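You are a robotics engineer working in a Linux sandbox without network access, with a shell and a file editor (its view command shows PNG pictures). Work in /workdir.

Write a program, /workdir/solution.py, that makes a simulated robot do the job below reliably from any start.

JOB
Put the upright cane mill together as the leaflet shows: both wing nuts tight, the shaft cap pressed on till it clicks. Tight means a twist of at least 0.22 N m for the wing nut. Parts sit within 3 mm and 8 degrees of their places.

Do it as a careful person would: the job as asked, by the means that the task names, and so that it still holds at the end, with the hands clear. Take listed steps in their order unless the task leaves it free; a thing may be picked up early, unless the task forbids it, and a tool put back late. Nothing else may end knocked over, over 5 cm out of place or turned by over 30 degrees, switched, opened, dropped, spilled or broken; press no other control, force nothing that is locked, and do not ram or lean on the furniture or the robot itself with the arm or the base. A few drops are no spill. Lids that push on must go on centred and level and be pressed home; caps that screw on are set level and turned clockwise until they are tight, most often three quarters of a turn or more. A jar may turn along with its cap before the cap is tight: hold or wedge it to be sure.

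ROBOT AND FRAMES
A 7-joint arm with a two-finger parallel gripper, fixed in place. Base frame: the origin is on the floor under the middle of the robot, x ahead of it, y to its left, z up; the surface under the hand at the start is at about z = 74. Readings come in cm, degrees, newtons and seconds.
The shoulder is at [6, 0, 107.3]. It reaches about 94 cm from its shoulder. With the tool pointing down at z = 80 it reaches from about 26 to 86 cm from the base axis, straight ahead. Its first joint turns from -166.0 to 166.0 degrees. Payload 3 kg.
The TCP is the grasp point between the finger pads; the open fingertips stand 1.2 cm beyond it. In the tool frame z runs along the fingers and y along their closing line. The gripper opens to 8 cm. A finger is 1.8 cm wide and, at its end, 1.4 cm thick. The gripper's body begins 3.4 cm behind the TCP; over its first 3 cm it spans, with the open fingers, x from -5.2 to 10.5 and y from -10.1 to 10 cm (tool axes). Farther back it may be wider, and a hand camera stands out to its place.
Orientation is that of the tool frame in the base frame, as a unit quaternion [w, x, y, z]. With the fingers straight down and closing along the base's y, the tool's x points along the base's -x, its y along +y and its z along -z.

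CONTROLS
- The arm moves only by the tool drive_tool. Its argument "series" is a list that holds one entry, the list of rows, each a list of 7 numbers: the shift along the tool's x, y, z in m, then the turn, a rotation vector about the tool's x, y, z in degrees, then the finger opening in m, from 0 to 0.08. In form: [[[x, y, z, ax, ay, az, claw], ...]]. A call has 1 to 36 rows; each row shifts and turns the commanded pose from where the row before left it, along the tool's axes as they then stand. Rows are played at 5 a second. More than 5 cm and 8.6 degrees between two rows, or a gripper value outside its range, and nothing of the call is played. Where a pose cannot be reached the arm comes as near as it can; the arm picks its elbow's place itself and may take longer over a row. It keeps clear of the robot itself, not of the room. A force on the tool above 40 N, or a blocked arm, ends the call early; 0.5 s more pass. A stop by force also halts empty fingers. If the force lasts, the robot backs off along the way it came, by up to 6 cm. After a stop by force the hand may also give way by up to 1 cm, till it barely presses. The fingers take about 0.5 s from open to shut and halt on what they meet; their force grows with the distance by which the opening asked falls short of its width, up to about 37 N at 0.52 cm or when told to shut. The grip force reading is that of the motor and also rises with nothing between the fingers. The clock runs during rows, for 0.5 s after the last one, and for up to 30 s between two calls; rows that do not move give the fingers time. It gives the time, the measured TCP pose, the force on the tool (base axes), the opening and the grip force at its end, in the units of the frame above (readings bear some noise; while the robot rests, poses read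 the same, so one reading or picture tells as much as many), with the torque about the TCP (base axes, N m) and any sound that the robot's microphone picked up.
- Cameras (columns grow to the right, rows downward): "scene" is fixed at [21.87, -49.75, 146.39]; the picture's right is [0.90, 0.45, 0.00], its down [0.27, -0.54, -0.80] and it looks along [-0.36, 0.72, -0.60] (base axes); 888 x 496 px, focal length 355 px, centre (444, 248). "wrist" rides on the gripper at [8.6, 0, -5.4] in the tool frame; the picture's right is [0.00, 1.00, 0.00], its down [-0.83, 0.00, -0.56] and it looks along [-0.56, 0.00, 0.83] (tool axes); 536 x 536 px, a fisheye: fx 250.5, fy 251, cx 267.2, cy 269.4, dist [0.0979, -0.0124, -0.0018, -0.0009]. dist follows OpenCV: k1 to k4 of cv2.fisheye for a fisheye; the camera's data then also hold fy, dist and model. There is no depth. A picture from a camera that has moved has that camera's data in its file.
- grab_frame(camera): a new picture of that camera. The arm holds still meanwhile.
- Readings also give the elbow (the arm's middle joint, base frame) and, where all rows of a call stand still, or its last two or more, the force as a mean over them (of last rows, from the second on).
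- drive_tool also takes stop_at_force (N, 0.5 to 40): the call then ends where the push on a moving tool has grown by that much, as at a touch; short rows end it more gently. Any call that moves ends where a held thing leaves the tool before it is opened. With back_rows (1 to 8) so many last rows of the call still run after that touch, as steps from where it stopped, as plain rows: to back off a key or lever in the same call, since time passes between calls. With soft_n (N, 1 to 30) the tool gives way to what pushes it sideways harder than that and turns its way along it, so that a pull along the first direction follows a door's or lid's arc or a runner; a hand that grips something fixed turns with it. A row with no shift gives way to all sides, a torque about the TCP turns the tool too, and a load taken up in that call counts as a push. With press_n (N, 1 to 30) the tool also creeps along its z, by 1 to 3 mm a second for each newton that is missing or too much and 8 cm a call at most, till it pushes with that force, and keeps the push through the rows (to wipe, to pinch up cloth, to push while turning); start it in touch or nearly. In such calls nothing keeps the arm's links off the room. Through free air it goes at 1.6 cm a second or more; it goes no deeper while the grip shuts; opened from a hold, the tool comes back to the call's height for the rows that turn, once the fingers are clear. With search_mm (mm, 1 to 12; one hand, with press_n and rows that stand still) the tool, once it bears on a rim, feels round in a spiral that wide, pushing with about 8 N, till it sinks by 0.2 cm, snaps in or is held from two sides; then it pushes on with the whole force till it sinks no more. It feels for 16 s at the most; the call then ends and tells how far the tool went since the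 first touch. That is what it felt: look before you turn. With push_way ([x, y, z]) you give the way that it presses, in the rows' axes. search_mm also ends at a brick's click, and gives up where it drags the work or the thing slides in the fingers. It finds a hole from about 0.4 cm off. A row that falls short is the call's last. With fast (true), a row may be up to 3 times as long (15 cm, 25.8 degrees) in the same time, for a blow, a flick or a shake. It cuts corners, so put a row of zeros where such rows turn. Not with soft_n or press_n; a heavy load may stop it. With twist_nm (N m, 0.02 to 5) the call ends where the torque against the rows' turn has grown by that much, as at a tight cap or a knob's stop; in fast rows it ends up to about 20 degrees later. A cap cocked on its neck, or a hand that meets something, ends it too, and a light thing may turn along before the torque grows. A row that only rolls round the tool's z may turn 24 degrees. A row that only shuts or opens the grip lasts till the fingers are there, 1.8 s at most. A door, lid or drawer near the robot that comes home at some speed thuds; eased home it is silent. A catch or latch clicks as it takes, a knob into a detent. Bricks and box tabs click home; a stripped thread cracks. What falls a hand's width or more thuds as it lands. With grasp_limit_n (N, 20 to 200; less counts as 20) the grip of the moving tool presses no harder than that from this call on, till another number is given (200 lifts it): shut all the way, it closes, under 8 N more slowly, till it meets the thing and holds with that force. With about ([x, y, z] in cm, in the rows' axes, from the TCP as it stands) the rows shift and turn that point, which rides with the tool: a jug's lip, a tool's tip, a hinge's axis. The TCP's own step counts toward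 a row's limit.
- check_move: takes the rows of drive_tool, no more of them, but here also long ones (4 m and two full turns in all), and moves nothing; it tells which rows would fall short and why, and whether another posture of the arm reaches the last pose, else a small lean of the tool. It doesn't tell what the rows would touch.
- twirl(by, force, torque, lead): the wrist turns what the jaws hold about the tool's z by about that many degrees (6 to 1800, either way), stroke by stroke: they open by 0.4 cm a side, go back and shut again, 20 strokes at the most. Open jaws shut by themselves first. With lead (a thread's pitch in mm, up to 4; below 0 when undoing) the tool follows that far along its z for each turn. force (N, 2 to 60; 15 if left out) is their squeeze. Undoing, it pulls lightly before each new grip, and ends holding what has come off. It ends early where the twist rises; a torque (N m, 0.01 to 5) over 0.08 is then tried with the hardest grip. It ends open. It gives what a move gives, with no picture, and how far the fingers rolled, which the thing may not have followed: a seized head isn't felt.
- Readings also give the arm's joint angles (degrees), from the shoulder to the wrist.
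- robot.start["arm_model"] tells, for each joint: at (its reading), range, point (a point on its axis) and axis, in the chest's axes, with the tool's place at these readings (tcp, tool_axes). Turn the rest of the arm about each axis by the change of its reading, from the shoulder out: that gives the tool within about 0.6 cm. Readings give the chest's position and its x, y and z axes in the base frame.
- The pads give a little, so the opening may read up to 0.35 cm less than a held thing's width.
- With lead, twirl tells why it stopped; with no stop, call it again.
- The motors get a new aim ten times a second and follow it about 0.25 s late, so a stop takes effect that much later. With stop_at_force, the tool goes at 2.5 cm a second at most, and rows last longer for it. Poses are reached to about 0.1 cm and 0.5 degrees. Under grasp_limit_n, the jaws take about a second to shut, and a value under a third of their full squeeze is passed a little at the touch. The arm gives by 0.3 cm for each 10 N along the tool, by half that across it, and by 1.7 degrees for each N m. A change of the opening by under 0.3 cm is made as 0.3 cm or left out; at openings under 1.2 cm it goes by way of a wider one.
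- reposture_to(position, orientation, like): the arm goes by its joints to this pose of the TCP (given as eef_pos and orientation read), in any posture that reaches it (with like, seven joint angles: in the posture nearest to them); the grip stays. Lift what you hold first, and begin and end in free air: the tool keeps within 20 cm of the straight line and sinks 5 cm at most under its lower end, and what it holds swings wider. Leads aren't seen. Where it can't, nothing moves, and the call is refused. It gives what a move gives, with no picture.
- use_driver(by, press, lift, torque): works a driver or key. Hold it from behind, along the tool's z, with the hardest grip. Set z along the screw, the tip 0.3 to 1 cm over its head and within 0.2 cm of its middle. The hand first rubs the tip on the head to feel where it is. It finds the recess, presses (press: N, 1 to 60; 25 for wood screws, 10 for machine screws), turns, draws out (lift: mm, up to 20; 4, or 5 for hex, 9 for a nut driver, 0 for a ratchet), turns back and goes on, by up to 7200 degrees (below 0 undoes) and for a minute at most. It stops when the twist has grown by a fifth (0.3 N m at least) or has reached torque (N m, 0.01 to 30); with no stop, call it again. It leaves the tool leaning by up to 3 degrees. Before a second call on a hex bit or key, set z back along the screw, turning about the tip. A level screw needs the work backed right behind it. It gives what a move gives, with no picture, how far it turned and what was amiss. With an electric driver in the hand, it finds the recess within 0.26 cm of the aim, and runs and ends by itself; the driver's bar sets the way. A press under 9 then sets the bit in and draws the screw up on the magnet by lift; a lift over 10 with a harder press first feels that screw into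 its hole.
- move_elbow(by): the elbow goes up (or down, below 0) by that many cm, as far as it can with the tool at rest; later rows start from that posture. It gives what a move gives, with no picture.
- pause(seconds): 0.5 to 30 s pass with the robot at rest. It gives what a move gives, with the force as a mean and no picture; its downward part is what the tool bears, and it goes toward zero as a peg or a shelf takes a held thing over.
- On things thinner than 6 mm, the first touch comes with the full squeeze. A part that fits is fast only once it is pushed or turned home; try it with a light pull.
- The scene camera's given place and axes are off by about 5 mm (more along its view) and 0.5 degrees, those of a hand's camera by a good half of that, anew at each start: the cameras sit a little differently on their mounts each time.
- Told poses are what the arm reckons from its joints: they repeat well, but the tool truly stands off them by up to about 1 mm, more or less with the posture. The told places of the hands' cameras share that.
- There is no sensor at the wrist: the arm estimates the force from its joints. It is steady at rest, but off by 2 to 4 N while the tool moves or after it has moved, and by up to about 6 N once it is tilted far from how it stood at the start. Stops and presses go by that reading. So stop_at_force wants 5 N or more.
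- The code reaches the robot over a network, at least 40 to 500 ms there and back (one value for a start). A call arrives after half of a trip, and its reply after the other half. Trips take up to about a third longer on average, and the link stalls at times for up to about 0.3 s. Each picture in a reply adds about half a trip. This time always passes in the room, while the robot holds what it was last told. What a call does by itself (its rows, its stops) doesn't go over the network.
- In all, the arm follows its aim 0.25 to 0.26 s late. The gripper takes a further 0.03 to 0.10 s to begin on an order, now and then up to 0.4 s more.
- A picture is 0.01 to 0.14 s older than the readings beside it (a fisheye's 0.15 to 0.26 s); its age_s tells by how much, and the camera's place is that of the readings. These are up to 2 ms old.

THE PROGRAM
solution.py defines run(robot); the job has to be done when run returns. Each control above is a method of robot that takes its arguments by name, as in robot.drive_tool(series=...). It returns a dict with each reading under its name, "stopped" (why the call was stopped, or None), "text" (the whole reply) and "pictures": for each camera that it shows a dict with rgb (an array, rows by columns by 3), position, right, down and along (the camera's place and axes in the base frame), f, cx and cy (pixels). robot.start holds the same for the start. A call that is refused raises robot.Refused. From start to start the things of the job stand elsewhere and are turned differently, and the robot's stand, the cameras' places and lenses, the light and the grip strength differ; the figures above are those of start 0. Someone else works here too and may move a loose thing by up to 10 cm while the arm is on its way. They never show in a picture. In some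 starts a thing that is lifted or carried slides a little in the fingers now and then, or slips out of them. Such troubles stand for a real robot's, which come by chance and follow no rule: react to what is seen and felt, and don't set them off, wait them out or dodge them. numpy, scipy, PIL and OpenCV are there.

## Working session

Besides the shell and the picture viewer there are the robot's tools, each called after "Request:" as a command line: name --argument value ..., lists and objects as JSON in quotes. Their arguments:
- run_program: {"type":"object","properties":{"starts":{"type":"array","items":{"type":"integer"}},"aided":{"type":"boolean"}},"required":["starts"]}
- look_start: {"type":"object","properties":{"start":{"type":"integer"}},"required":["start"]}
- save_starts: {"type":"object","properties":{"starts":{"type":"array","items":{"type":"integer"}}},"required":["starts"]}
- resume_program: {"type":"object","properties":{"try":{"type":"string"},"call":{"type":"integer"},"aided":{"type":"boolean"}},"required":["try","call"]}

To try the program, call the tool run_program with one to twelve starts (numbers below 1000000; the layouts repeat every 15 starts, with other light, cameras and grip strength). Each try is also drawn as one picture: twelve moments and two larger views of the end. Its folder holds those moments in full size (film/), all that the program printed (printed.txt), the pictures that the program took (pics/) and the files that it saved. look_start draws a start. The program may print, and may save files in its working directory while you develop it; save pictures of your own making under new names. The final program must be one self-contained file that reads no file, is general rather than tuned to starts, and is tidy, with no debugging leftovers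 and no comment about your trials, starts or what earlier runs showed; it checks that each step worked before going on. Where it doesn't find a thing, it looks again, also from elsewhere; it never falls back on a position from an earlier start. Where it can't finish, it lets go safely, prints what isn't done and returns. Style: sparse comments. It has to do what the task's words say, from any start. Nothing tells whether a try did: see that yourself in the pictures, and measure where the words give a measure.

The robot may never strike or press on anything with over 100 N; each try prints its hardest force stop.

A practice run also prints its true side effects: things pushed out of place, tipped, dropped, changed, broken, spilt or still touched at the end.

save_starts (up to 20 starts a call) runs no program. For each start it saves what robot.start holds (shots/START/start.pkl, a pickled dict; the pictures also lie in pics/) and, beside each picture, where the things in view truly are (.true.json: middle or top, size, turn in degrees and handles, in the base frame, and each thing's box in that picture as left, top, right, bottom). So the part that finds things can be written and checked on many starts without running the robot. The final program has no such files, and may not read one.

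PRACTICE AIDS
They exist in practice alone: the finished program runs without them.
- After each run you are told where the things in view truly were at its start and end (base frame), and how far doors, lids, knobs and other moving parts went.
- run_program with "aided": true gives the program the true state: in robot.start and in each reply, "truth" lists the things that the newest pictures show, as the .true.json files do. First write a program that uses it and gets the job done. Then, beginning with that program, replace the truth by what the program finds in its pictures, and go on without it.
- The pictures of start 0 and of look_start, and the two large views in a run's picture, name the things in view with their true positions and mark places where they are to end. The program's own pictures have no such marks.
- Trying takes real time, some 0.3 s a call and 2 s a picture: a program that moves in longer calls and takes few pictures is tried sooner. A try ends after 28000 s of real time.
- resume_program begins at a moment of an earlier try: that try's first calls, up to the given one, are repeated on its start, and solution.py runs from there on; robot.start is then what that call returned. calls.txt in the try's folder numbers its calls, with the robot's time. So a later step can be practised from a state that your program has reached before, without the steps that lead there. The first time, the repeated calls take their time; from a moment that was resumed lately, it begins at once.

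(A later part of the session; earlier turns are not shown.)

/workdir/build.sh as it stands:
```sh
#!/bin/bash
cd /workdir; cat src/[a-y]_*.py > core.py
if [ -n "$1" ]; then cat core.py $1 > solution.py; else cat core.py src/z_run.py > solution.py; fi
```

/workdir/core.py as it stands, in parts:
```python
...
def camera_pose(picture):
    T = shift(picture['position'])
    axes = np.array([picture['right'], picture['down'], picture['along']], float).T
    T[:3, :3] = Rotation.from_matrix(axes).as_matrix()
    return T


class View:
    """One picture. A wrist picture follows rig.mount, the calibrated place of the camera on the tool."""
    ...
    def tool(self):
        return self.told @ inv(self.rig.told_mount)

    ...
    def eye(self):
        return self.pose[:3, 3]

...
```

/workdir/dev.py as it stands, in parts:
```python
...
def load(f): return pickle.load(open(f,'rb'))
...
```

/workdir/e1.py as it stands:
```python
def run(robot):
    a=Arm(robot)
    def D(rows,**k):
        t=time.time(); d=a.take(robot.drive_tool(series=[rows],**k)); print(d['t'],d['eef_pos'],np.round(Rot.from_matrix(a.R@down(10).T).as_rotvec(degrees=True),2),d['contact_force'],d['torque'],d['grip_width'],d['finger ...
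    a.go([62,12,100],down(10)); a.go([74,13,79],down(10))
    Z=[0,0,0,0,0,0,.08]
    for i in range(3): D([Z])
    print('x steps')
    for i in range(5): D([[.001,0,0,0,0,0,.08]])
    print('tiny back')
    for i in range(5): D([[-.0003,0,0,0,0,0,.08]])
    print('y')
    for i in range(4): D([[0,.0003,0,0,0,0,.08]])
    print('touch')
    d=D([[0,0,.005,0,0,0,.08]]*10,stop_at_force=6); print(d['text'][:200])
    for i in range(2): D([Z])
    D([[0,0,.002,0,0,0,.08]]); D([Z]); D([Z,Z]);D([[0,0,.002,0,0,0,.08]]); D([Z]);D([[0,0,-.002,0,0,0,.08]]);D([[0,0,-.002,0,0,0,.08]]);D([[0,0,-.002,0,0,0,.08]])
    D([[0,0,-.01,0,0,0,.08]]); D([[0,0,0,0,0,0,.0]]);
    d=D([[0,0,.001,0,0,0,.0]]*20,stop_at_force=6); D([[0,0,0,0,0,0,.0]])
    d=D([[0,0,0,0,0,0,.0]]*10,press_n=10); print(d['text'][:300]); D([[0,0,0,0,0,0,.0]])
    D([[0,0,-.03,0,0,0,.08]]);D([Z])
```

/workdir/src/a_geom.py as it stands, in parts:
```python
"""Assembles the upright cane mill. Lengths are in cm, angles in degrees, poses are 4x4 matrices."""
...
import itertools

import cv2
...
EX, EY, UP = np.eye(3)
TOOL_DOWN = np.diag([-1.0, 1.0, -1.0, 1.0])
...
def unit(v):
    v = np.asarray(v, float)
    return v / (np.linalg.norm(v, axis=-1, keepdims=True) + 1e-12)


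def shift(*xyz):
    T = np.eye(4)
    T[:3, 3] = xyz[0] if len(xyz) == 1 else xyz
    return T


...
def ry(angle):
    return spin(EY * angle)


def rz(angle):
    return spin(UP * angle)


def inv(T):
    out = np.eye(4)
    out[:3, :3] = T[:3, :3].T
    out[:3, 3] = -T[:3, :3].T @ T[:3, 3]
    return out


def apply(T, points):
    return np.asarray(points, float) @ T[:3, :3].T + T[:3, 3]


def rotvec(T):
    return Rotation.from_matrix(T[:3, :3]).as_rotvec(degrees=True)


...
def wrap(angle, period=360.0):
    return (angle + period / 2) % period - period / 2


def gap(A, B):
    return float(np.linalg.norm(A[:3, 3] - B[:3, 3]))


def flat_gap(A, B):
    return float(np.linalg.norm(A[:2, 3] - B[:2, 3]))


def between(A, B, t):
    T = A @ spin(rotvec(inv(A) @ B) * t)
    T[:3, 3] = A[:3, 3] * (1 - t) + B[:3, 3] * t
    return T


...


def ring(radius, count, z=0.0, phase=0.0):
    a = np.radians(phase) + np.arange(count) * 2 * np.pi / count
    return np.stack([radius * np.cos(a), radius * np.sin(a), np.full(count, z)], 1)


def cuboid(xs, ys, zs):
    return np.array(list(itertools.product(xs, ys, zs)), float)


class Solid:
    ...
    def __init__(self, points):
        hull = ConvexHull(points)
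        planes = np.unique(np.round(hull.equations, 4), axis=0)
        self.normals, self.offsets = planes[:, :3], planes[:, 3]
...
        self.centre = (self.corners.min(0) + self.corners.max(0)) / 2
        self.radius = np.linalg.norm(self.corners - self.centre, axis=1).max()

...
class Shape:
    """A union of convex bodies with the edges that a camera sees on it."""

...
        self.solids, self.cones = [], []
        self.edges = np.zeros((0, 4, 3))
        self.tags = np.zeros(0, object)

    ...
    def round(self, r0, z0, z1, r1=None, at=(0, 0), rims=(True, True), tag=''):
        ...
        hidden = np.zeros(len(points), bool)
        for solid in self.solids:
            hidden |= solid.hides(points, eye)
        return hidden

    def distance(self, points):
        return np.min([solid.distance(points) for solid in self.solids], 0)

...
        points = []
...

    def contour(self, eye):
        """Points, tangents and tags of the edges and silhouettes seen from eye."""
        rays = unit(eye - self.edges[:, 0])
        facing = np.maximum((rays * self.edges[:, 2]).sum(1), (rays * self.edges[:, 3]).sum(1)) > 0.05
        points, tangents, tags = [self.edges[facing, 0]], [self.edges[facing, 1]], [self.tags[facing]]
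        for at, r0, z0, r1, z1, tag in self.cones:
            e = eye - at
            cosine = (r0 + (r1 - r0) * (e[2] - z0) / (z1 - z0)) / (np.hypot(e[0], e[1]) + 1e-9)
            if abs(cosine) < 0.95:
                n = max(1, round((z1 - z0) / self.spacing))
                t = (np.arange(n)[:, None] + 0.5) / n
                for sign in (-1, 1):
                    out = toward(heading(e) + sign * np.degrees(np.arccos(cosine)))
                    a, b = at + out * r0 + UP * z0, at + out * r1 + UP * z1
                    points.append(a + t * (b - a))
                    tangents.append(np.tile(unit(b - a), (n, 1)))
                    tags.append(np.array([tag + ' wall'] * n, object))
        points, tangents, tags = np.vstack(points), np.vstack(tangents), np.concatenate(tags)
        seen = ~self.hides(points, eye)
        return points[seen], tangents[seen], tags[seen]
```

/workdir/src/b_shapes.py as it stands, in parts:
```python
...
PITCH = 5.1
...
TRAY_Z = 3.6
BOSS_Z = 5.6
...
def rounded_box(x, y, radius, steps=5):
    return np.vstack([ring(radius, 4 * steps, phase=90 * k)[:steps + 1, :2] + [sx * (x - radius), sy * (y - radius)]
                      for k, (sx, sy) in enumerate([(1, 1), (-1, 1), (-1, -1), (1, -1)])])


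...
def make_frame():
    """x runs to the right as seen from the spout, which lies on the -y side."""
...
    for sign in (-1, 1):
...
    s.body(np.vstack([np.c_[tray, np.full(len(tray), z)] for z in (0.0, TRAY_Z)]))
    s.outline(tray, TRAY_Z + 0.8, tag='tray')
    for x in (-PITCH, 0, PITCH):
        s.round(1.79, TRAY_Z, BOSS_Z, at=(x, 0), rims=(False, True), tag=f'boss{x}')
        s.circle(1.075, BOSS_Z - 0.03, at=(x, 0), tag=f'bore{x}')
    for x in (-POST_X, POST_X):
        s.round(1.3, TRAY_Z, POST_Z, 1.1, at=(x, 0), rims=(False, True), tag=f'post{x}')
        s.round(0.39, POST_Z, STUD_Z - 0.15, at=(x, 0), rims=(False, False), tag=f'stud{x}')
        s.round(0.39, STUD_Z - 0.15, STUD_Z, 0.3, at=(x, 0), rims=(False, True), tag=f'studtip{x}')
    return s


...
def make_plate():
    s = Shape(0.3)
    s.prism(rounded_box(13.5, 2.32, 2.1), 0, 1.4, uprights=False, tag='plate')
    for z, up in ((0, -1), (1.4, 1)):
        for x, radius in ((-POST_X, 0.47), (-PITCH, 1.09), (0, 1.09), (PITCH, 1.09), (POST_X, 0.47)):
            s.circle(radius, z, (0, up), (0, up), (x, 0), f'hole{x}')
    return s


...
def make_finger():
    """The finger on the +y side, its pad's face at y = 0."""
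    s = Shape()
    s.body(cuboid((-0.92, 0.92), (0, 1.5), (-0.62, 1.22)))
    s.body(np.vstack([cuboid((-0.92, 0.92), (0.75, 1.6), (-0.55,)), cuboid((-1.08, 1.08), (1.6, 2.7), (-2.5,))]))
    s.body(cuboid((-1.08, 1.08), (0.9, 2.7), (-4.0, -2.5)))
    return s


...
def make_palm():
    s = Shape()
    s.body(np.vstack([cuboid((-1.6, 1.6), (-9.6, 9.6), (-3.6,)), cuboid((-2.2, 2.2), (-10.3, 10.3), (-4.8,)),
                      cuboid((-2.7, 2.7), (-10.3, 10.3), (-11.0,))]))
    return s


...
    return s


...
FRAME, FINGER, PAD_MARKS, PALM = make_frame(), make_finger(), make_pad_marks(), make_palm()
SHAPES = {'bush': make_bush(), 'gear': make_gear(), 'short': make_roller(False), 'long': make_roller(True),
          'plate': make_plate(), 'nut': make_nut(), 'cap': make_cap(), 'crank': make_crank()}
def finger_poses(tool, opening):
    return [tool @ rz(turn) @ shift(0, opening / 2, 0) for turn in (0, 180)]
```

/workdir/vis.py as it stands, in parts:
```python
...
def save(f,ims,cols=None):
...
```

Request:
run_program --starts '[0]'

```text
start 0: the program ran to its end; ended at 41 s after 38 calls; force stops 0; side effects: none; picture: runs/007_start0/film.png
truly, at the start (base frame, cm): bronze bush middle [50.0, 19.4, 75.1], turned 155.0 degrees; bronze bush middle [54.4, 37.8, 75.1], turned -163.0 degrees; bronze bush middle [47.4, 36.8, 75.1], turned 148.0 degrees; bronze bush middle [63.4, 36.5, 75.1], turned -157.0 degrees; bronze bush middle [39.3, 23.9, 75.1], turned 60.0 degrees; bronze bush middle [61.7, 48.5, 75.1], turned -165.0 degrees; short roller middle [8.0, 56.7, 80.5], turned -68.0 degrees; black gear middle [79.6, 32.8, 75.1], turned 66.0 degrees; long drive roller middle [6.5, 85.0, 82.6], turned -46.0 degrees; black gear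 middle [53.7, 26.0, 75.1], turned -114.0 degrees; short roller middle [31.1, 82.5, 80.5], turned -112.0 degrees; black gear middle [69.0, 23.0, 75.1], turned 20.0 degrees; green bridge plate middle [35.0, 37.8, 74.7], turned -46.0 degrees; red crank middle [10.2, 66.2, 81.4], turned -45.0 degrees; wing nut middle [46.5, 64.8, 74.7], turned -139.0 degrees; wing nut middle [58.9, 18.0, 74.7], turned -138.0 degrees
truly, at the end (base frame, cm): bronze bush middle [50.0, 19.4, 75.1], turned 155.0 degrees; bronze bush middle [54.4, 37.8, 75.1], turned -163.0 degrees; bronze bush middle [47.4, 36.8, 75.1], turned 148.0 degrees; bronze bush middle [63.4, 36.5, 75.1], turned -157.0 degrees; bronze bush middle [39.3, 23.9, 75.1], turned 60.0 degrees; bronze bush middle [61.7, 48.5, 75.1], turned -165.0 degrees; black gear middle [79.6, 32.8, 75.1], turned 66.0 degrees; black gear middle [53.7, 26.0, 75.1], turned -114.0 degrees; short roller middle [31.1, 82.5, 80.5], turned -112.0 degrees; black gear middle [69.0, 23.0, 75.1], turned 20.0 degrees; green bridge plate middle [35.0, 37.8, 74.7], turned -46.0 degrees; wing nut middle [46.5, 64.8, 74.7], turned -139.0 degrees; wing nut middle [58.9, 18.0, 74.7], turned -138.0 degrees; black shaft cap middle [66.9, 7.7, 75.0], turned 174.0 degrees
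.005, -0.085, 0.996, -0.001]
contact_force: [-0.8, -1.0, 0.6]
torque: [-0.08, -0.13, 0.24]
grip_width: 7.99
finger_force: 0.0
joint angles: [18.9,
21.2 [73.85, 13.03, 75.3] [-0.06 -0.58 -0.24] [-0.3, -1.1, 0.0] [-0.09, -0.14, 0.22] 7.99 0.1 None rt 0.5
22.0 [73.85, 13.03, 75.3] [-0.06 -0.58 -0.24] [-0.4, -1.0, -0.1] [-0.1, -0.13, 0.22] 7.99 0.1 None rt 0.4
22.8 [73.86, 13.03, 75.28] [ 0.15 -0.45 -0.13] [-1.6, -1.3, 3.3] [0.02, -0.05, 0.28] 7.99 0.0 None rt 0.7
23.6 [73.86, 13.03, 75.28] [ 0.15 -0.45 -0.13] [-1.8, -1.4, 3.2] [0.01, -0.08, 0.25] 7.99 0.2 None rt 0.5
24.6 [73.86, 13.03, 75.28] [ 0.15 -0.45 -0.13] [-1.6, -1.5, 3.1] [0.02, -0.07, 0.28] 7.99 0.1 None rt 0.6
25.4 [73.86, 13.03, 75.28] [ 0.15 -0.45 -0.13] [-4.0, -1.8, 7.2] [0.0, -0.01, 0.27] 7.99 0.0 None rt 0.4
26.2 [73.86, 13.03, 75.28] [ 0.15 -0.45 -0.13] [-4.1, -1.9, 7.7] [0.02, 0.0, 0.28] 7.99 0.0 None rt 0.6
27.0 [73.86, 13.03, 75.28] [ 0.15 -0.45 -0.13] [-2.1, -1.5, 3.9] [0.03, -0.04, 0.27] 7.99 0.1 None rt 0.6
27.8 [73.85, 13.03, 75.29] [-0.07 -0.47 -0.24] [-0.5, -1.0, 0.3] [-0.09, -0.13, 0.23] 7.99 0.0 None rt 0.7
28.6 [73.86, 13.05, 75.51] [-0.07 -0.47 -0.24] [-0.5, -0.6, -0.7] [-0.07, -0.01, 0.22] 7.99 0.0 None rt 0.4
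29.4 [73.75, 13.02, 76.43] [-0.18 -0.59 -0.24] [0.5, 0.2, -1.0] [-0.17, 0.13, -0.15] 7.99 0.2 None rt 0.3
30.6 [73.77, 13.02, 76.44] [-0.18 -0.59 -0.24] [0.4, 0.1, -0.6] [-0.16, 0.13, -0.16] 0.0 24.3 None rt 0.6
34.6 [73.88, 12.98, 75.27] [-0.07 -0.47 -0.24] [0.0, -0.2, -2.0] [-0.01, 0.04, 0.36] 0.0 24.7 stopped in row 17: the force on the tool changed by as much as was asked; the commanded pose now lies on the row's line, as far along as the tool got rt 1.5
35.4 [73.88, 12.98, 75.28] [-0.18 -0.59 -0.24] [0.0, -0.1, -2.1] [-0.03, 0.02, 0.38] 0.0 24.3 None rt 0.6
38.0 [73.88, 12.99, 75.27] [-0.07 -0.47 -0.24] [-5.5, -1.2, 9.6] [-0.01, 0.21, 0.39] 0.0 23.9 None rt 1.4
t: 38.0
eef_pos: [73.88, 12.99, 75.27]
orientation: [0.004, -0.085, 0.996, -0.001]
contact_force: [-5.5, -1.2, 9.6]
mean force: [-5.72, -1.31, 9.59]
torque: [-0.01, 0.21, 0.39]
grip_width: 0.0
finger_force: 23.9
joint angles: [18.7, 51.6, -8.9, 90.1, 10.9, 38.7, -5.2]
elbow: [34.72, 8.31, 120.5]
joi
38.8 [73.88, 12.99, 75.27] [-0.07 -0.47 -0.24] [-5.7, -1.3, 9.5] [0.01, 0.2, 0.39] 0.0 24.3 None rt 0.5
40.1 [73.84, 12.98, 77.62] [ 0.03 -0.34 -0.13] [-0.6, -0.1, 0.3] [-0.1, -0.26, 0.37] 7.96 0.1 None rt 0.8
40.9 [73.85, 12.98, 77.63] [ 0.03 -0.34 -0.13] [-0.6, -0.1, 0.3] [-0.11, -0.24, 0.37] 7.96 0.1 None rt 0.6
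```

```bash
cd /workdir; cat $(ls -d runs/*_start0 | tail -1)/printed.txt
```

```text
4.7 [74.14, 12.94, 79.15] [-0.19 -0.48 -0.13] [-0.1, -0.4, -0.4] [-0.04, 0.04, 0.19] 7.99 0.0 None rt 0.5
5.5 [74.13, 12.95, 79.15] [-0.19 -0.48 -0.13] [0.0, -0.3, -0.4] [-0.05, 0.05, 0.19] 7.99 0.0 None rt 0.4
6.3 [74.14, 12.94, 79.15] [-0.19 -0.48 -0.13] [-0.1, -0.5, -0.6] [-0.04, 0.05, 0.18] 7.99 0.1 None rt 0.6
x steps
7.1 [74.1, 12.92, 79.17] [-0.18 -0.59 -0.24] [-0.1, -0.4, -0.7] [0.12, -0.01, 0.27] 7.99 0.1 None rt 0.5
7.9 [74.0, 12.87, 79.16] [-0.18 -0.59 -0.24] [0.2, -0.4, -0.8] [0.08, -0.03, 0.14] 7.99 0.1 None rt 0.4
8.7 [73.85, 12.92, 79.14] [-0.18 -0.59 -0.24] [0.6, -0.8, -1.1] [-0.03, 0.04, 0.11] 7.99 0.0 None rt 0.4
9.5 [73.78, 12.87, 79.13] [-0.18 -0.59 -0.24] [-0.1, -0.9, -1.4] [-0.03, -0.1, 0.1] 7.99 0.1 None rt 0.5
10.3 [73.69, 12.83, 79.13] [-0.18 -0.59 -0.24] [0.2, 0.3, -1.7] [-0.02, 0.08, 0.12] 7.99 0.1 None rt 0.4
tiny back
11.1 [73.7, 12.84, 79.14] [-0.18 -0.59 -0.24] [0.2, 0.2, -1.7] [-0.02, 0.09, 0.12] 7.99 0.1 None rt 0.4
11.9 [73.78, 12.86, 79.14] [-0.18 -0.59 -0.24] [0.2, 0.5, -1.4] [-0.21, -0.01, 0.11] 7.99 0.1 None rt 0.7
12.8 [73.77, 12.86, 79.14] [-0.18 -0.59 -0.24] [0.0, 0.4, -1.4] [-0.21, -0.04, 0.1] 7.99 0.0 None rt 0.4
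13.7 [73.77, 12.86, 79.14] [-0.18 -0.59 -0.24] [0.1, 0.5, -1.5] [-0.23, -0.03, 0.11] 7.99 0.0 None rt 0.4
14.5 [73.77, 12.86, 79.14] [-0.18 -0.59 -0.24] [0.1, 0.5, -1.6] [-0.22, -0.03, 0.1] 7.99 0.0 None rt 0.4
y
15.3 [73.87, 12.91, 79.13] [-0.18 -0.59 -0.24] [0.6, 0.2, -1.4] [-0.22, -0.14, 0.06] 7.99 0.0 None rt 0.4
16.1 [73.87, 12.9, 79.13] [-0.18 -0.59 -0.24] [0.7, 0.4, -1.5] [-0.24, -0.13, 0.06] 7.99 0.1 None rt 0.4
16.9 [73.82, 13.0, 79.15] [-0.18 -0.59 -0.24] [0.0, -0.1, -1.3] [-0.21, -0.07, 0.01] 7.99 0.1 None rt 0.5
17.8 [73.82, 12.99, 79.15] [-0.18 -0.59 -0.24] [0.1, 0.2, -1.3] [-0.23, -0.07, 0.02] 7.99 0.1 None rt 0.7
touch
20.3 [73.85, 13.03, 75.29] [-0.06 -0.58 -0.24] [-0.8, -1.0, 0.6] [-0.08, -0.13, 0.24] 7.99 0.0 stopped in row 10: the force on the tool changed by as much as was asked; the commanded pose now lies on the row's line, as far along as the tool got rt 1.3
t: 20.3
eef_pos: [73.85, 13.03, 75.29]
orientation: [0.005, -0.085, 0.996, -0.001]
contact_force: [-0.8, -1.0, 0.6]
torque: [-0.08, -0.13, 0.24]
grip_width: 7.99
finger_force: 0.0
joint angles: [18.9,
21.2 [73.85, 13.03, 75.3] [-0.06 -0.58 -0.24] [-0.3, -1.1, 0.0] [-0.09, -0.14, 0.22] 7.99 0.1 None rt 0.5
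22.0 [73.85, 13.03, 75.3] [-0.06 -0.58 -0.24] [-0.4, -1.0, -0.1] [-0.1, -0.13, 0.22] 7.99 0.1 None rt 0.4
22.8 [73.86, 13.03, 75.28] [ 0.15 -0.45 -0.13] [-1.6, -1.3, 3.3] [0.02, -0.05, 0.28] 7.99 0.0 None rt 0.7
23.6 [73.86, 13.03, 75.28] [ 0.15 -0.45 -0.13] [-1.8, -1.4, 3.2] [0.01, -0.08, 0.25] 7.99 0.2 None rt 0.5
24.6 [73.86, 13.03, 75.28] [ 0.15 -0.45 -0.13] [-1.6, -1.5, 3.1] [0.02, -0.07, 0.28] 7.99 0.1 None rt 0.6
25.4 [73.86, 13.03, 75.28] [ 0.15 -0.45 -0.13] [-4.0, -1.8, 7.2] [0.0, -0.01, 0.27] 7.99 0.0 None rt 0.4
26.2 [73.86, 13.03, 75.28] [ 0.15 -0.45 -0.13] [-4.1, -1.9, 7.7] [0.02, 0.0, 0.28] 7.99 0.0 None rt 0.6
27.0 [73.86, 13.03, 75.28] [ 0.15 -0.45 -0.13] [-2.1, -1.5, 3.9] [0.03, -0.04, 0.27] 7.99 0.1 None rt 0.6
27.8 [73.85, 13.03, 75.29] [-0.07 -0.47 -0.24] [-0.5, -1.0, 0.3] [-0.09, -0.13, 0.23] 7.99 0.0 None rt 0.7
28.6 [73.86, 13.05, 75.51] [-0.07 -0.47 -0.24] [-0.5, -0.6, -0.7] [-0.07, -0.01, 0.22] 7.99 0.0 None rt 0.4
29.4 [73.75, 13.02, 76.43] [-0.18 -0.59 -0.24] [0.5, 0.2, -1.0] [-0.17, 0.13, -0.15] 7.99 0.2 None rt 0.3
30.6 [73.77, 13.02, 76.44] [-0.18 -0.59 -0.24] [0.4, 0.1, -0.6] [-0.16, 0.13, -0.16] 0.0 24.3 None rt 0.6
34.6 [73.88, 12.98, 75.27] [-0.07 -0.47 -0.24] [0.0, -0.2, -2.0] [-0.01, 0.04, 0.36] 0.0 24.7 stopped in row 17: the force on the tool changed by as much as was asked; the commanded pose now lies on the row's line, as far along as the tool got rt 1.5
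35.4 [73.88, 12.98, 75.28] [-0.18 -0.59 -0.24] [0.0, -0.1, -2.1] [-0.03, 0.02, 0.38] 0.0 24.3 None rt 0.6
38.0 [73.88, 12.99, 75.27] [-0.07 -0.47 -0.24] [-5.5, -1.2, 9.6] [-0.01, 0.21, 0.39] 0.0 23.9 None rt 1.4
t: 38.0
eef_pos: [73.88, 12.99, 75.27]
orientation: [0.004, -0.085, 0.996, -0.001]
contact_force: [-5.5, -1.2, 9.6]
mean force: [-5.72, -1.31, 9.59]
torque: [-0.01, 0.21, 0.39]
grip_width: 0.0
finger_force: 23.9
joint angles: [18.7, 51.6, -8.9, 90.1, 10.9, 38.7, -5.2]
elbow: [34.72, 8.31, 120.5]
joi
38.8 [73.88, 12.99, 75.27] [-0.07 -0.47 -0.24] [-5.7, -1.3, 9.5] [0.01, 0.2, 0.39] 0.0 24.3 None rt 0.5
40.1 [73.84, 12.98, 77.62] [ 0.03 -0.34 -0.13] [-0.6, -0.1, 0.3] [-0.1, -0.26, 0.37] 7.96 0.1 None rt 0.8
40.9 [73.85, 12.98, 77.63] [ 0.03 -0.34 -0.13] [-0.6, -0.1, 0.3] [-0.11, -0.24, 0.37] 7.96 0.1 None rt 0.6
```

```bash
cd /workdir
python3 - <<'E'
s=open('/workdir/src/a_geom.py').read()
s=s.replace('''        self.corners = hull.points[hull.vertices]
''','''        self.corners, self.faces = hull.points[hull.vertices], hull.points[hull.simplices]
''')
s=s.replace('''    def contour(self, eye):''','''    @functools.cached_property
    def points(self):
        """Points all over the surface, about 0.4 cm apart."""
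        points = []
        for face in (face for solid in self.solids for face in solid.faces):
            n = int(np.linalg.norm(face - np.roll(face, 1, 0), axis=1).max() / 0.3) + 1
            i, j = np.nonzero(np.add.outer(np.arange(n + 1), np.arange(n + 1)) <= n)
            points.append(np.stack([i, j, n - i - j], 1) / n @ face)
        points = np.vstack(points)
        points = points[self.distance(points) > -0.05]
        return points[np.unique(np.round(points / self.grain), axis=0, return_index=True)[1]]

    def contour(self, eye):''')
s=s.replace('''    def __init__(self, spacing=0.15):
        self.spacing = spacing
''','''    def __init__(self, spacing=0.15, grain=0.35):
        self.spacing, self.grain = spacing, grain
''').replace('"""Points all over the surface, about 0.4 cm apart."""','"""Points all over the surface."""').replace("import itertools\n","import functools\nimport itertools\n")
s=s.replace('''def ring(''','''def raised(T, height):
    return shift(0, 0, height) @ T


def ring(''')
open('/workdir/src/a_geom.py','w').write(s)
s=open('/workdir/src/b_shapes.py').read()
s=s.replace('''    s = Shape(0.3)
    tray = rounded_box(13.4, 5.0, 2.0)
''','''    s = Shape(0.3, 0.6)
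    tray = rounded_box(13.4, 5.0, 2.0)
    for sign in (-1, 1):
        s.body(cuboid((-12, 12), (4.7 * sign, 4.95 * sign), (2, TRAY_Z + 0.75)))
        s.body(cuboid((13.05 * sign, 13.35 * sign), (-3.5, 3.5), (2, TRAY_Z + 0.75)))
        s.body(np.vstack([cuboid((9.8 * sign, 12.6 * sign), (-8.8, 8.8), (0, 0.4)),
                          cuboid((10.2 * sign, 12.2 * sign), (-4.5, 4.5), (2.6,))]))
    s.body(cuboid((-1.4, 1.4), (-9.0, -4.5), (2.2, 4.0)))
''')
s=s.replace('''FRAME, FINGER,''','''def make_hand():
    """All that is fixed to the tool, apart from the fingers."""
    s = make_palm()
    s.body(cuboid((-5.25, -2.5), (-1.7, 1.7), (-8.6, -4.7)))
    s.body(apply(shift(9.2, 0, -6.9) @ ry(-34), cuboid((-1.35, 1.35), (-1.35, 1.35), (-1.3, 1.3))))
    s.body(np.vstack([cuboid((2.5,), (-0.6, 0.6), (-10.5, -9.0)), cuboid((8.5,), (-0.6, 0.6), (-8.2, -6.6))]))
    s.body(cuboid((-4.2, 4.2), (-10.3, 10.8), (-16.5, -11.5)))
    s.body(np.vstack([ring(5.0, 8, -11.0), ring(5.5, 8, -27.0)]))
    return s


HAND = make_hand()
FRAME, FINGER,''')
s=s.replace("(0, 1.5), (-0.62, 0.98)))","(0, 1.5), (-0.62, 1.22)))")
open('/workdir/src/b_shapes.py','w').write(s)
E
cat > src/e_arm.py <<'E'

# ---------------------------------------------------------------- the arm

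class Trouble(Exception):
    """A step did not go as planned."""


class Lost(Trouble):
    """The part has left the fingers."""


class Kinematics:
    """Works on whole batches of joint angles or poses."""

    def __init__(self, start):
        model, chest = start['arm_model'], np.array(start['chest position'])
        self.home, self.limits = np.array(model['at']), np.array(model['range'])
        self.points, self.axes = np.array(model['point']) + chest, unit(model['axis'])
        self.tool = shift(model['tcp'] + chest)
        self.tool[:3, :3] = Rotation.from_matrix(np.transpose(model['tool_axes'])).as_matrix()
        self.shoulder = self.points[0]

    def forward(self, joints):
        """Tool poses, and the points and axes of the joints."""
        T = np.tile(np.eye(4), (len(joints), 1, 1))
        points, axes = [], []
        for point, axis, angles in zip(self.points, self.axes, (joints - self.home).T):
            points.append(T[:, :3, :3] @ point + T[:, :3, 3])
            axes.append(T[:, :3, :3] @ axis)
            step = np.tile(np.eye(4), (len(joints), 1, 1))
            step[:, :3, :3] = Rotation.from_rotvec(angles[:, None] * axis, degrees=True).as_matrix()
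            step[:, :3, 3] = point - step[:, :3, :3] @ point
            T = T @ step
        return T @ self.tool, np.stack(points, 1), np.stack(axes, 1)

    def inverse(self, poses, seed=None):
        """Joint angles for the poses, and how awkward each is (inf: out of reach)."""
        poses = np.asarray(poses)
        if seed is None:
            away = poses[:, :2, 3] - self.shoulder[:2]
            azimuth = np.degrees(np.arctan2(away[:, 1], away[:, 0]))
            upright = poses[:, :3, 1] - poses[:, 2:3, 1] * (poses[:, :3, 2] - UP) / (poses[:, 2:3, 2] - 1.0001)
            yaw = np.degrees(np.arctan2(-upright[:, 0], upright[:, 1]))
            joints = np.tile([0.0, 30, 0, 95, 0, 55, 0], (len(poses), 1))
            joints[:, 0], joints[:, 6] = azimuth, wrap(azimuth - yaw + 45) - 45
        else:
            joints = np.array(np.broadcast_to(seed, (len(poses), 7)), float)
        low, high = self.limits.T + [[4], [-4]]
        low[3] = 30
        for k in range(45):
            T, points, axes = self.forward(joints)
            turn = Rotation.from_matrix(poses[:, :3, :3] @ T[:, :3, :3].transpose(0, 2, 1)).as_rotvec()
            error = np.hstack([poses[:, :3, 3] - T[:, :3, 3], 25 * turn])
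            J = np.concatenate([np.cross(axes, T[:, None, :3, 3] - points), 25 * axes], 2).transpose(0, 2, 1)
            ease = np.zeros_like(joints)
            if k < 35:
                ease[:, 2] = -0.1 * joints[:, 2]
                ease += 0.3 * (np.clip(joints, low + 15, high - 15) - joints)
            ease = np.radians(ease)
            rest = error - (J @ ease[..., None])[..., 0]
            gram = J @ J.transpose(0, 2, 1) + 4 * np.eye(6)
            step = np.degrees(ease + (J.transpose(0, 2, 1) @ np.linalg.solve(gram, rest[..., None]))[..., 0])
            step /= np.maximum(1, np.abs(step).max(1, keepdims=True) / 12)
            joints = np.clip(joints + step, low, high)
        room = np.minimum(joints - low, high - joints)
        strain = (np.clip(1 - room / 20, 0, 1) ** 2).sum(1) * 2 + np.clip(1 - joints[:, 5] / 20, 0, 2)
        strain += 0.3 * (joints[:, 2] / 45) ** 2
        return joints, np.where(np.linalg.norm(error, axis=1) < 0.15, strain, np.inf)

    def links(self, joints):
        """Centres of balls that hold the wrist and the forearm."""
        points = self.forward(joints[None])[1][0]
        return np.array([points[4] + t * (points[3] - points[4]) for t in (0, 0.2, 0.4, 0.6)])


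def eased(count):
    t = np.arange(1, count + 1) / count
    return t if count < 3 else 0.5 * t + 0.25 * (1 - np.cos(np.pi * t))


class Arm:
    def __init__(self, robot, start):
        self.robot, self.kin = robot, Kinematics(start)
        self.read(start)
        self.claw = self.opening
        self.mounts = [inv(self.tool) @ camera_pose(start['pictures']['wrist'])]
        self.told_mount = self.mount = self.mounts[0]

    def read(self, reply):
        w, x, y, z = reply['orientation']
        self.tool = shift(reply['eef_pos'])
        self.tool[:3, :3] = Rotation.from_quat([x, y, z, w]).as_matrix()
        self.joints, self.opening = np.array(reply['joint angles']), reply['grip_width']
        self.force, self.torque = np.array(reply['contact_force']), np.array(reply['torque'])
        self.stopped, self.text = reply['stopped'], reply['text']

    def look(self):
        picture = self.robot.grab_frame(camera='wrist')['pictures']['wrist']
        self.mounts.append(inv(self.tool) @ camera_pose(picture))
        return View(picture, self, self.opening)

    def average_mount(self):
        """Takes the noise of the pose readings out of the camera's told place on the tool."""
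        mean = shift(np.mean([T[:3, 3] for T in self.mounts], 0))
        mean[:3, :3] = Rotation.from_matrix([T[:3, :3] for T in self.mounts]).mean().as_matrix()
        self.told_mount = self.mount = mean

    def play(self, poses, claw=None, **options):
        """Drives through the poses and tells whether it got to the end."""
        self.claw = self.claw if claw is None else float(np.clip(claw, 0, 8))
        rows = []
        for A, B in zip([self.tool, *poses], poses):
            step = inv(A) @ B
            rows.append([*map(float, step[:3, 3] / 100), *map(float, rotvec(step)), self.claw / 100])
        for i in range(0, len(rows), 36):
            self.read(self.robot.drive_tool(series=[rows[i:i + 36]], **options))
            if self.stopped:
                return False
        return True

    @staticmethod
    def segment(A, B, stride=4.0, swing=8.0):
        rows = max(gap(A, B) / stride, np.linalg.norm(rotvec(inv(A) @ B)) / swing)
        return [between(A, B, t) for t in eased(int(rows * 1.35) + 1)]

    def line(self, T, stride=4.0, swing=8.0, rest=0, **options):
        return self.play(self.segment(self.tool, T, stride, swing) + [T] * rest, **options)

    def settle(self, T, within=0.035, tries=4):
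        """Small corrections against the friction of the joints."""
        for k in range(tries):
            turn = np.linalg.norm(rotvec(inv(self.tool) @ T))
            if flat_gap(self.tool, T) < within and gap(self.tool, T) < 3 * within and turn < 0.8:
                break
            goal = between(self.tool, T, 1.0 if k == 0 or gap(self.tool, T) > 0.3 else 0.7)
            if turn < 0.5:
                goal[:3, :3] = self.tool[:3, :3]
            if not self.line(goal, 1.5):
                return False
        return gap(self.tool, T) < 0.3

    def grip(self, opening, **options):
        self.play([self.tool], opening, **options)

    def roll(self, angle, **options):
        count = int(abs(angle) / 12) + 1
        return self.play([self.tool @ rz(angle * (k + 1) / count) for k in range(count)], **options)

E
cat > src/f_plan.py <<'E'

# ---------------------------------------------------------------- planning

LINK_RADIUS = 8.0


class Solids:
    """Distances from many points to several convex bodies at once."""

    def __init__(self, shape):
        self.planes = np.vstack([np.c_[s.normals, s.offsets] for s in shape.solids]).astype(np.float32)
        self.ends = np.cumsum([0] + [len(s.offsets) for s in shape.solids])
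        self.corners = np.vstack([s.corners for s in shape.solids])

    def distance(self, points):
        if not len(points):
            return np.inf
        d = self.planes[:, :3] @ points.T.astype(np.float32) + self.planes[:, 3:]
        return float(min(d[a:b].max(0).min() for a, b in zip(self.ends, self.ends[1:])))


HAND_SOLIDS, FINGER_SOLIDS = Solids(HAND), Solids(FINGER)


class Obstacles:
    def __init__(self, things, table):
        self.table = table
        self.points = np.vstack([np.zeros((0, 3))] + [apply(T, shape.points) for shape, T in things])

    def near(self, T, radius=38.0):
        out = Obstacles([], self.table)
        out.points = self.points[np.linalg.norm(self.points[:, :2] - T[:2, 3], axis=1) < radius]
        return out

    def room(self, tool, opening):
        """Clearances of the hand's body and of the fingers; the fingertips may come near the table."""
        local = apply(inv(tool), self.points)
        local = local[(np.abs(local - [2.5, 0, -12]) < [12, 15, 18]).all(1)]
        body = min(HAND_SOLIDS.distance(local), apply(tool, HAND_SOLIDS.corners)[:, 2].min() - self.table)
        local[:, 1] = np.abs(local[:, 1]) - opening / 2
        fingers = FINGER_SOLIDS.distance(local[(np.abs(local - [0, 1, -1]) < [4, 5, 6]).all(1)])
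        tips = min(apply(T, FINGER_SOLIDS.corners)[:, 2].min() for T in finger_poses(tool, opening)) - self.table
        return body, fingers if tips > 0.25 else min(fingers, 3 * tips - 0.1)

    def room_for_links(self, centres):
        room = centres[:, 2].min() - self.table
        if len(self.points):
            room = min(room, np.linalg.norm(self.points[::3, None] - centres, axis=2).min())
        return room - LINK_RADIUS

    def room_for_part(self, shape, T):
        local = apply(inv(T), self.points)
        low, high = shape.points.min(0) - 3, shape.points.max(0) + 3
        local = local[((local > low) & (local < high)).all(1)]
        room = apply(T, shape.points)[:, 2].min() - self.table
        return min(room, shape.distance(local).min()) if len(local) else room


def hold(at, pitch=0.0, turn=0.0, depth=0.0):
    """A tool pose in a part's frame: the pads meet the point at, depth beyond the TCP."""
    return shift(at) @ rz(turn) @ ry(-pitch) @ TOOL_DOWN @ shift(0, 0, -depth)


def tightness(body, fingers):
    if body < 0.25 or fingers < 0.08:
        return np.inf
    return 3 * max(0.0, 1 - body / 1.5) ** 2 + 1.5 * max(0.0, 1 - fingers / 0.6) ** 2


def best_pose(kin, obstacles, poses, opening, costs=0.0, lifts=(0.0,), lift_cost=1.0, column=(1.5, 3, 5, 8, 12, 17)):
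    """The cheapest of the tool poses that can be come at from straight above: (cost, index, lift, joints)."""
    best = (np.inf, None, None, None)
    joints, strain = kin.inverse(poses) if isinstance(poses, list) else poses[1:]
    poses = poses if isinstance(poses, list) else poses[0]
    costs = strain + costs
    for i in np.argsort(costs):
        if costs[i] >= best[0]:
            break
        for lift in lifts:
            cost = costs[i] + lift * lift_cost
            if cost >= best[0]:
                break
            rooms = [obstacles.room(raised(poses[i], lift), opening)]
            if cost + tightness(*rooms[0]) >= best[0]:
                continue
            rooms += [obstacles.room(raised(poses[i], lift + height), opening) for height in column]
            links = obstacles.room_for_links(kin.links(joints[i]) + UP * lift)
            body, fingers = np.min(rooms, 0)
            cost += tightness(min(body, links), fingers)
            if cost < best[0]:
                best = (cost, i, lift, joints[i])
    return best

E
./build.sh e1.py; cat > t1.py <<'E'
from dev import *
import time
st=load('shots/0/start.pkl'); kin=Kinematics(st)
q=np.array([[57.0, 20.6, 22.5, 138.7, -113.8, 6.8, 108.8],[18.7, 51.6, -8.9, 90.1, 10.9, 38.7, -5.2]]); print(kin.forward(q)[0][:,:3,3])
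t=time.time(); print([len(s.points) for s in [FRAME,*SHAPES.values()]],time.time()-t)
for r in (35,45,60,75,80,84,87):
    out=[]
    for yaw,sg in ((0,1),(180,-1)):
        P=[hold((6+r,0,75.5),sg*p,yaw) for p in (-20,0,10,20,30,40)]
        q,s=kin.inverse(P); out.append(s)
    print(r,*np.round(out,1))
P=[hold((60,20,75.5),p,y) for p in range(-40,41,10) for y in range(0,360,10)]
t=time.time(); q,s=kin.inverse(P); print(time.time()-t,np.isfinite(s).mean())
for y in range(0,360,30):
    q,s=kin.inverse([hold((66,0,93),75,y),hold((66,0,93),-75,y+180),hold((66,0,85),90,y),hold((66,0,85),-90,y+180)]); print(y,s,q[0].round(),q[1].round())
F=shift(40.97,53.66,74)@rz(-45.05); ob=Obstacles([(FRAME,F)],74)
for x in (-PITCH,0,PITCH):
    t=time.time(); P=[F@shift(x,0,BOSS_Z-1.4)@rz(a)@hold((0,0,1.9),0,0,.9) for a in range(0,360,10)]
    print(best_pose(kin,ob,P,3.8,lifts=(0,.2,.4)),time.time()-t); print(np.array([ob.room(p,3.8)[0] for p in P]).round(1))
E
python3 t1.py
```

```text
[[ 6.383 46.999 82.034]
 [73.897 13.036 75.243]]
[3670, 279, 708, 1561, 1688, 2810, 160, 228, 1406] 0.9545772075653076
35 [0.  1.6 3.4 inf inf inf] [0.  1.6 3.4 inf inf inf]
45 [0.  0.5 1.3 2.9 inf inf] [0.  0.5 1.3 2.9 inf inf]
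60 [0.  0.  0.4 1.2 2.6 inf] [0.  0.  0.4 1.2 2.6 inf]
75 [inf 0.  0.  0.2 1.  1.9] [inf 0.  0.  0.2 1.  1.9]
80 [inf inf 0.  0.  0.6 1.3] [inf inf 0.  0.  0.6 1.3]
84 [inf inf inf 0.  0.2 1. ] [inf inf inf 0.  0.2 1. ]
87 [inf inf inf inf 0.7 0.7] [inf inf inf inf 0.7 0.7]
0.055675506591796875 0.9567901234567902
0 [inf inf inf inf] [ -0.  29.   0. 150.  -0. -29.  -0.] [  -0.   29.    0.  150.   -0.  -29. -180.]
30 [5.101   inf   inf   inf] [-82.  83.  75. 141.  -4. -29. -87.] [ -66.   58.   52.  135.  -46.  -29. -205.]
60 [0.008 0.008 0.023 0.023] [ -23.   24.    7.  123.   92.   67. -145.] [-23.  24.   7. 123.  92.  67.  35.]
90 [0.003 0.003 0.007 0.007] [ -22.   37.    5.  101.   64.   89. -140.] [-22.  37.   5. 101.  64.  89.  40.]
120 [0.001 0.001 0.003 0.003] [ -18.   54.    3.   70.   46.  115. -139.] [-18.  54.   3.  70.  46. 115.  41.]
150 [inf inf inf inf] [ -16.   87.   40.   30.    6.  150. -132.] [-16.  87.  40.  30.   6. 150.  48.]
180 [inf inf inf inf] [   0.   95.    1.   30.   -1.  175. -180.] [  0.  95.   1.  30.  -1. 175.  -0.]
210 [inf inf inf inf] [  13.   84.   -5.   30.  -37.  147. -205.] [ 16.  87. -40.  30.  -6. 150. -48.]
240 [  inf 0.001   inf 0.003] [ 52.  72. -59.  73.  -7. 101. 115.] [ 18.  54.  -3.  70. -46. 115. -41.]
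270 [  inf 0.003   inf 0.007] [ 69.  60. -62. 105. -24.  64. 115.] [ 22.  37.  -5. 101. -64.  89. -40.]
300 [  inf 0.008   inf 0.023] [ 35.  25. -21. 122. -88.  63. 115.] [ 23.  24.  -7. 123. -92.  67. -35.]
330 [4.917 5.102   inf   inf] [ 81.  81. -72. 141.  10. -29.  79.] [ 82.  83. -75. 141.   4. -29. -94.]
(np.float64(0.614999606576624), np.int64(14), 0.4, array([ 61.275,  38.822,   0.002, 102.905,   0.016,  38.273, -33.68 ])) 0.05857515335083008
[-0.6 -0.5  0.4  1.1  0.7  0.6 -0.3 -1.3 -2.4 -2.5 -2.4 -1.3 -0.3  0.6  0.7  0.4 -0.2 -0.1  0.  -0.1 -0.2  0.4  0.7  0.6 -0.3 -1.3 -2.4 -2.5 -2.4 -1.3 -0.3  0.6  0.7  1.1  0.4 -0.5]
(np.float64(0.4016666761446086), np.int64(15), 0.2, array([ 56.892,  37.117,   0.002, 106.087,   0.016,  36.796, -48.064])) 0.05645155906677246
[-0.4 -0.2  1.4  3.2  3.7  2.8  1.2  0.5 -0.1  0.1 -0.1  0.4  1.2  2.9  3.7  3.2  1.4 -0.2 -0.4 -0.1  1.4  3.2  3.7  2.8  1.2  0.5 -0.1  0.1 -0.1  0.4  1.2  2.9  3.7  3.2  1.4 -0.2]
(np.float64(0.6149996065393519), np.int64(14), 0.4, array([ 52.363,  35.975,   0.002, 108.219,   0.016,  35.807, -42.593])) 0.056522369384765625
[ 0.  -0.1 -0.2  0.4  0.7  0.6 -0.3 -1.3 -2.4 -2.5 -2.4 -1.3 -0.3  0.6  0.7  1.   0.4 -0.5 -0.6 -0.5  0.4  1.   0.7  0.6 -0.3 -1.3 -2.4 -2.5 -2.4 -1.3 -0.3  0.6  0.7  0.4 -0.2 -0.1]
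```

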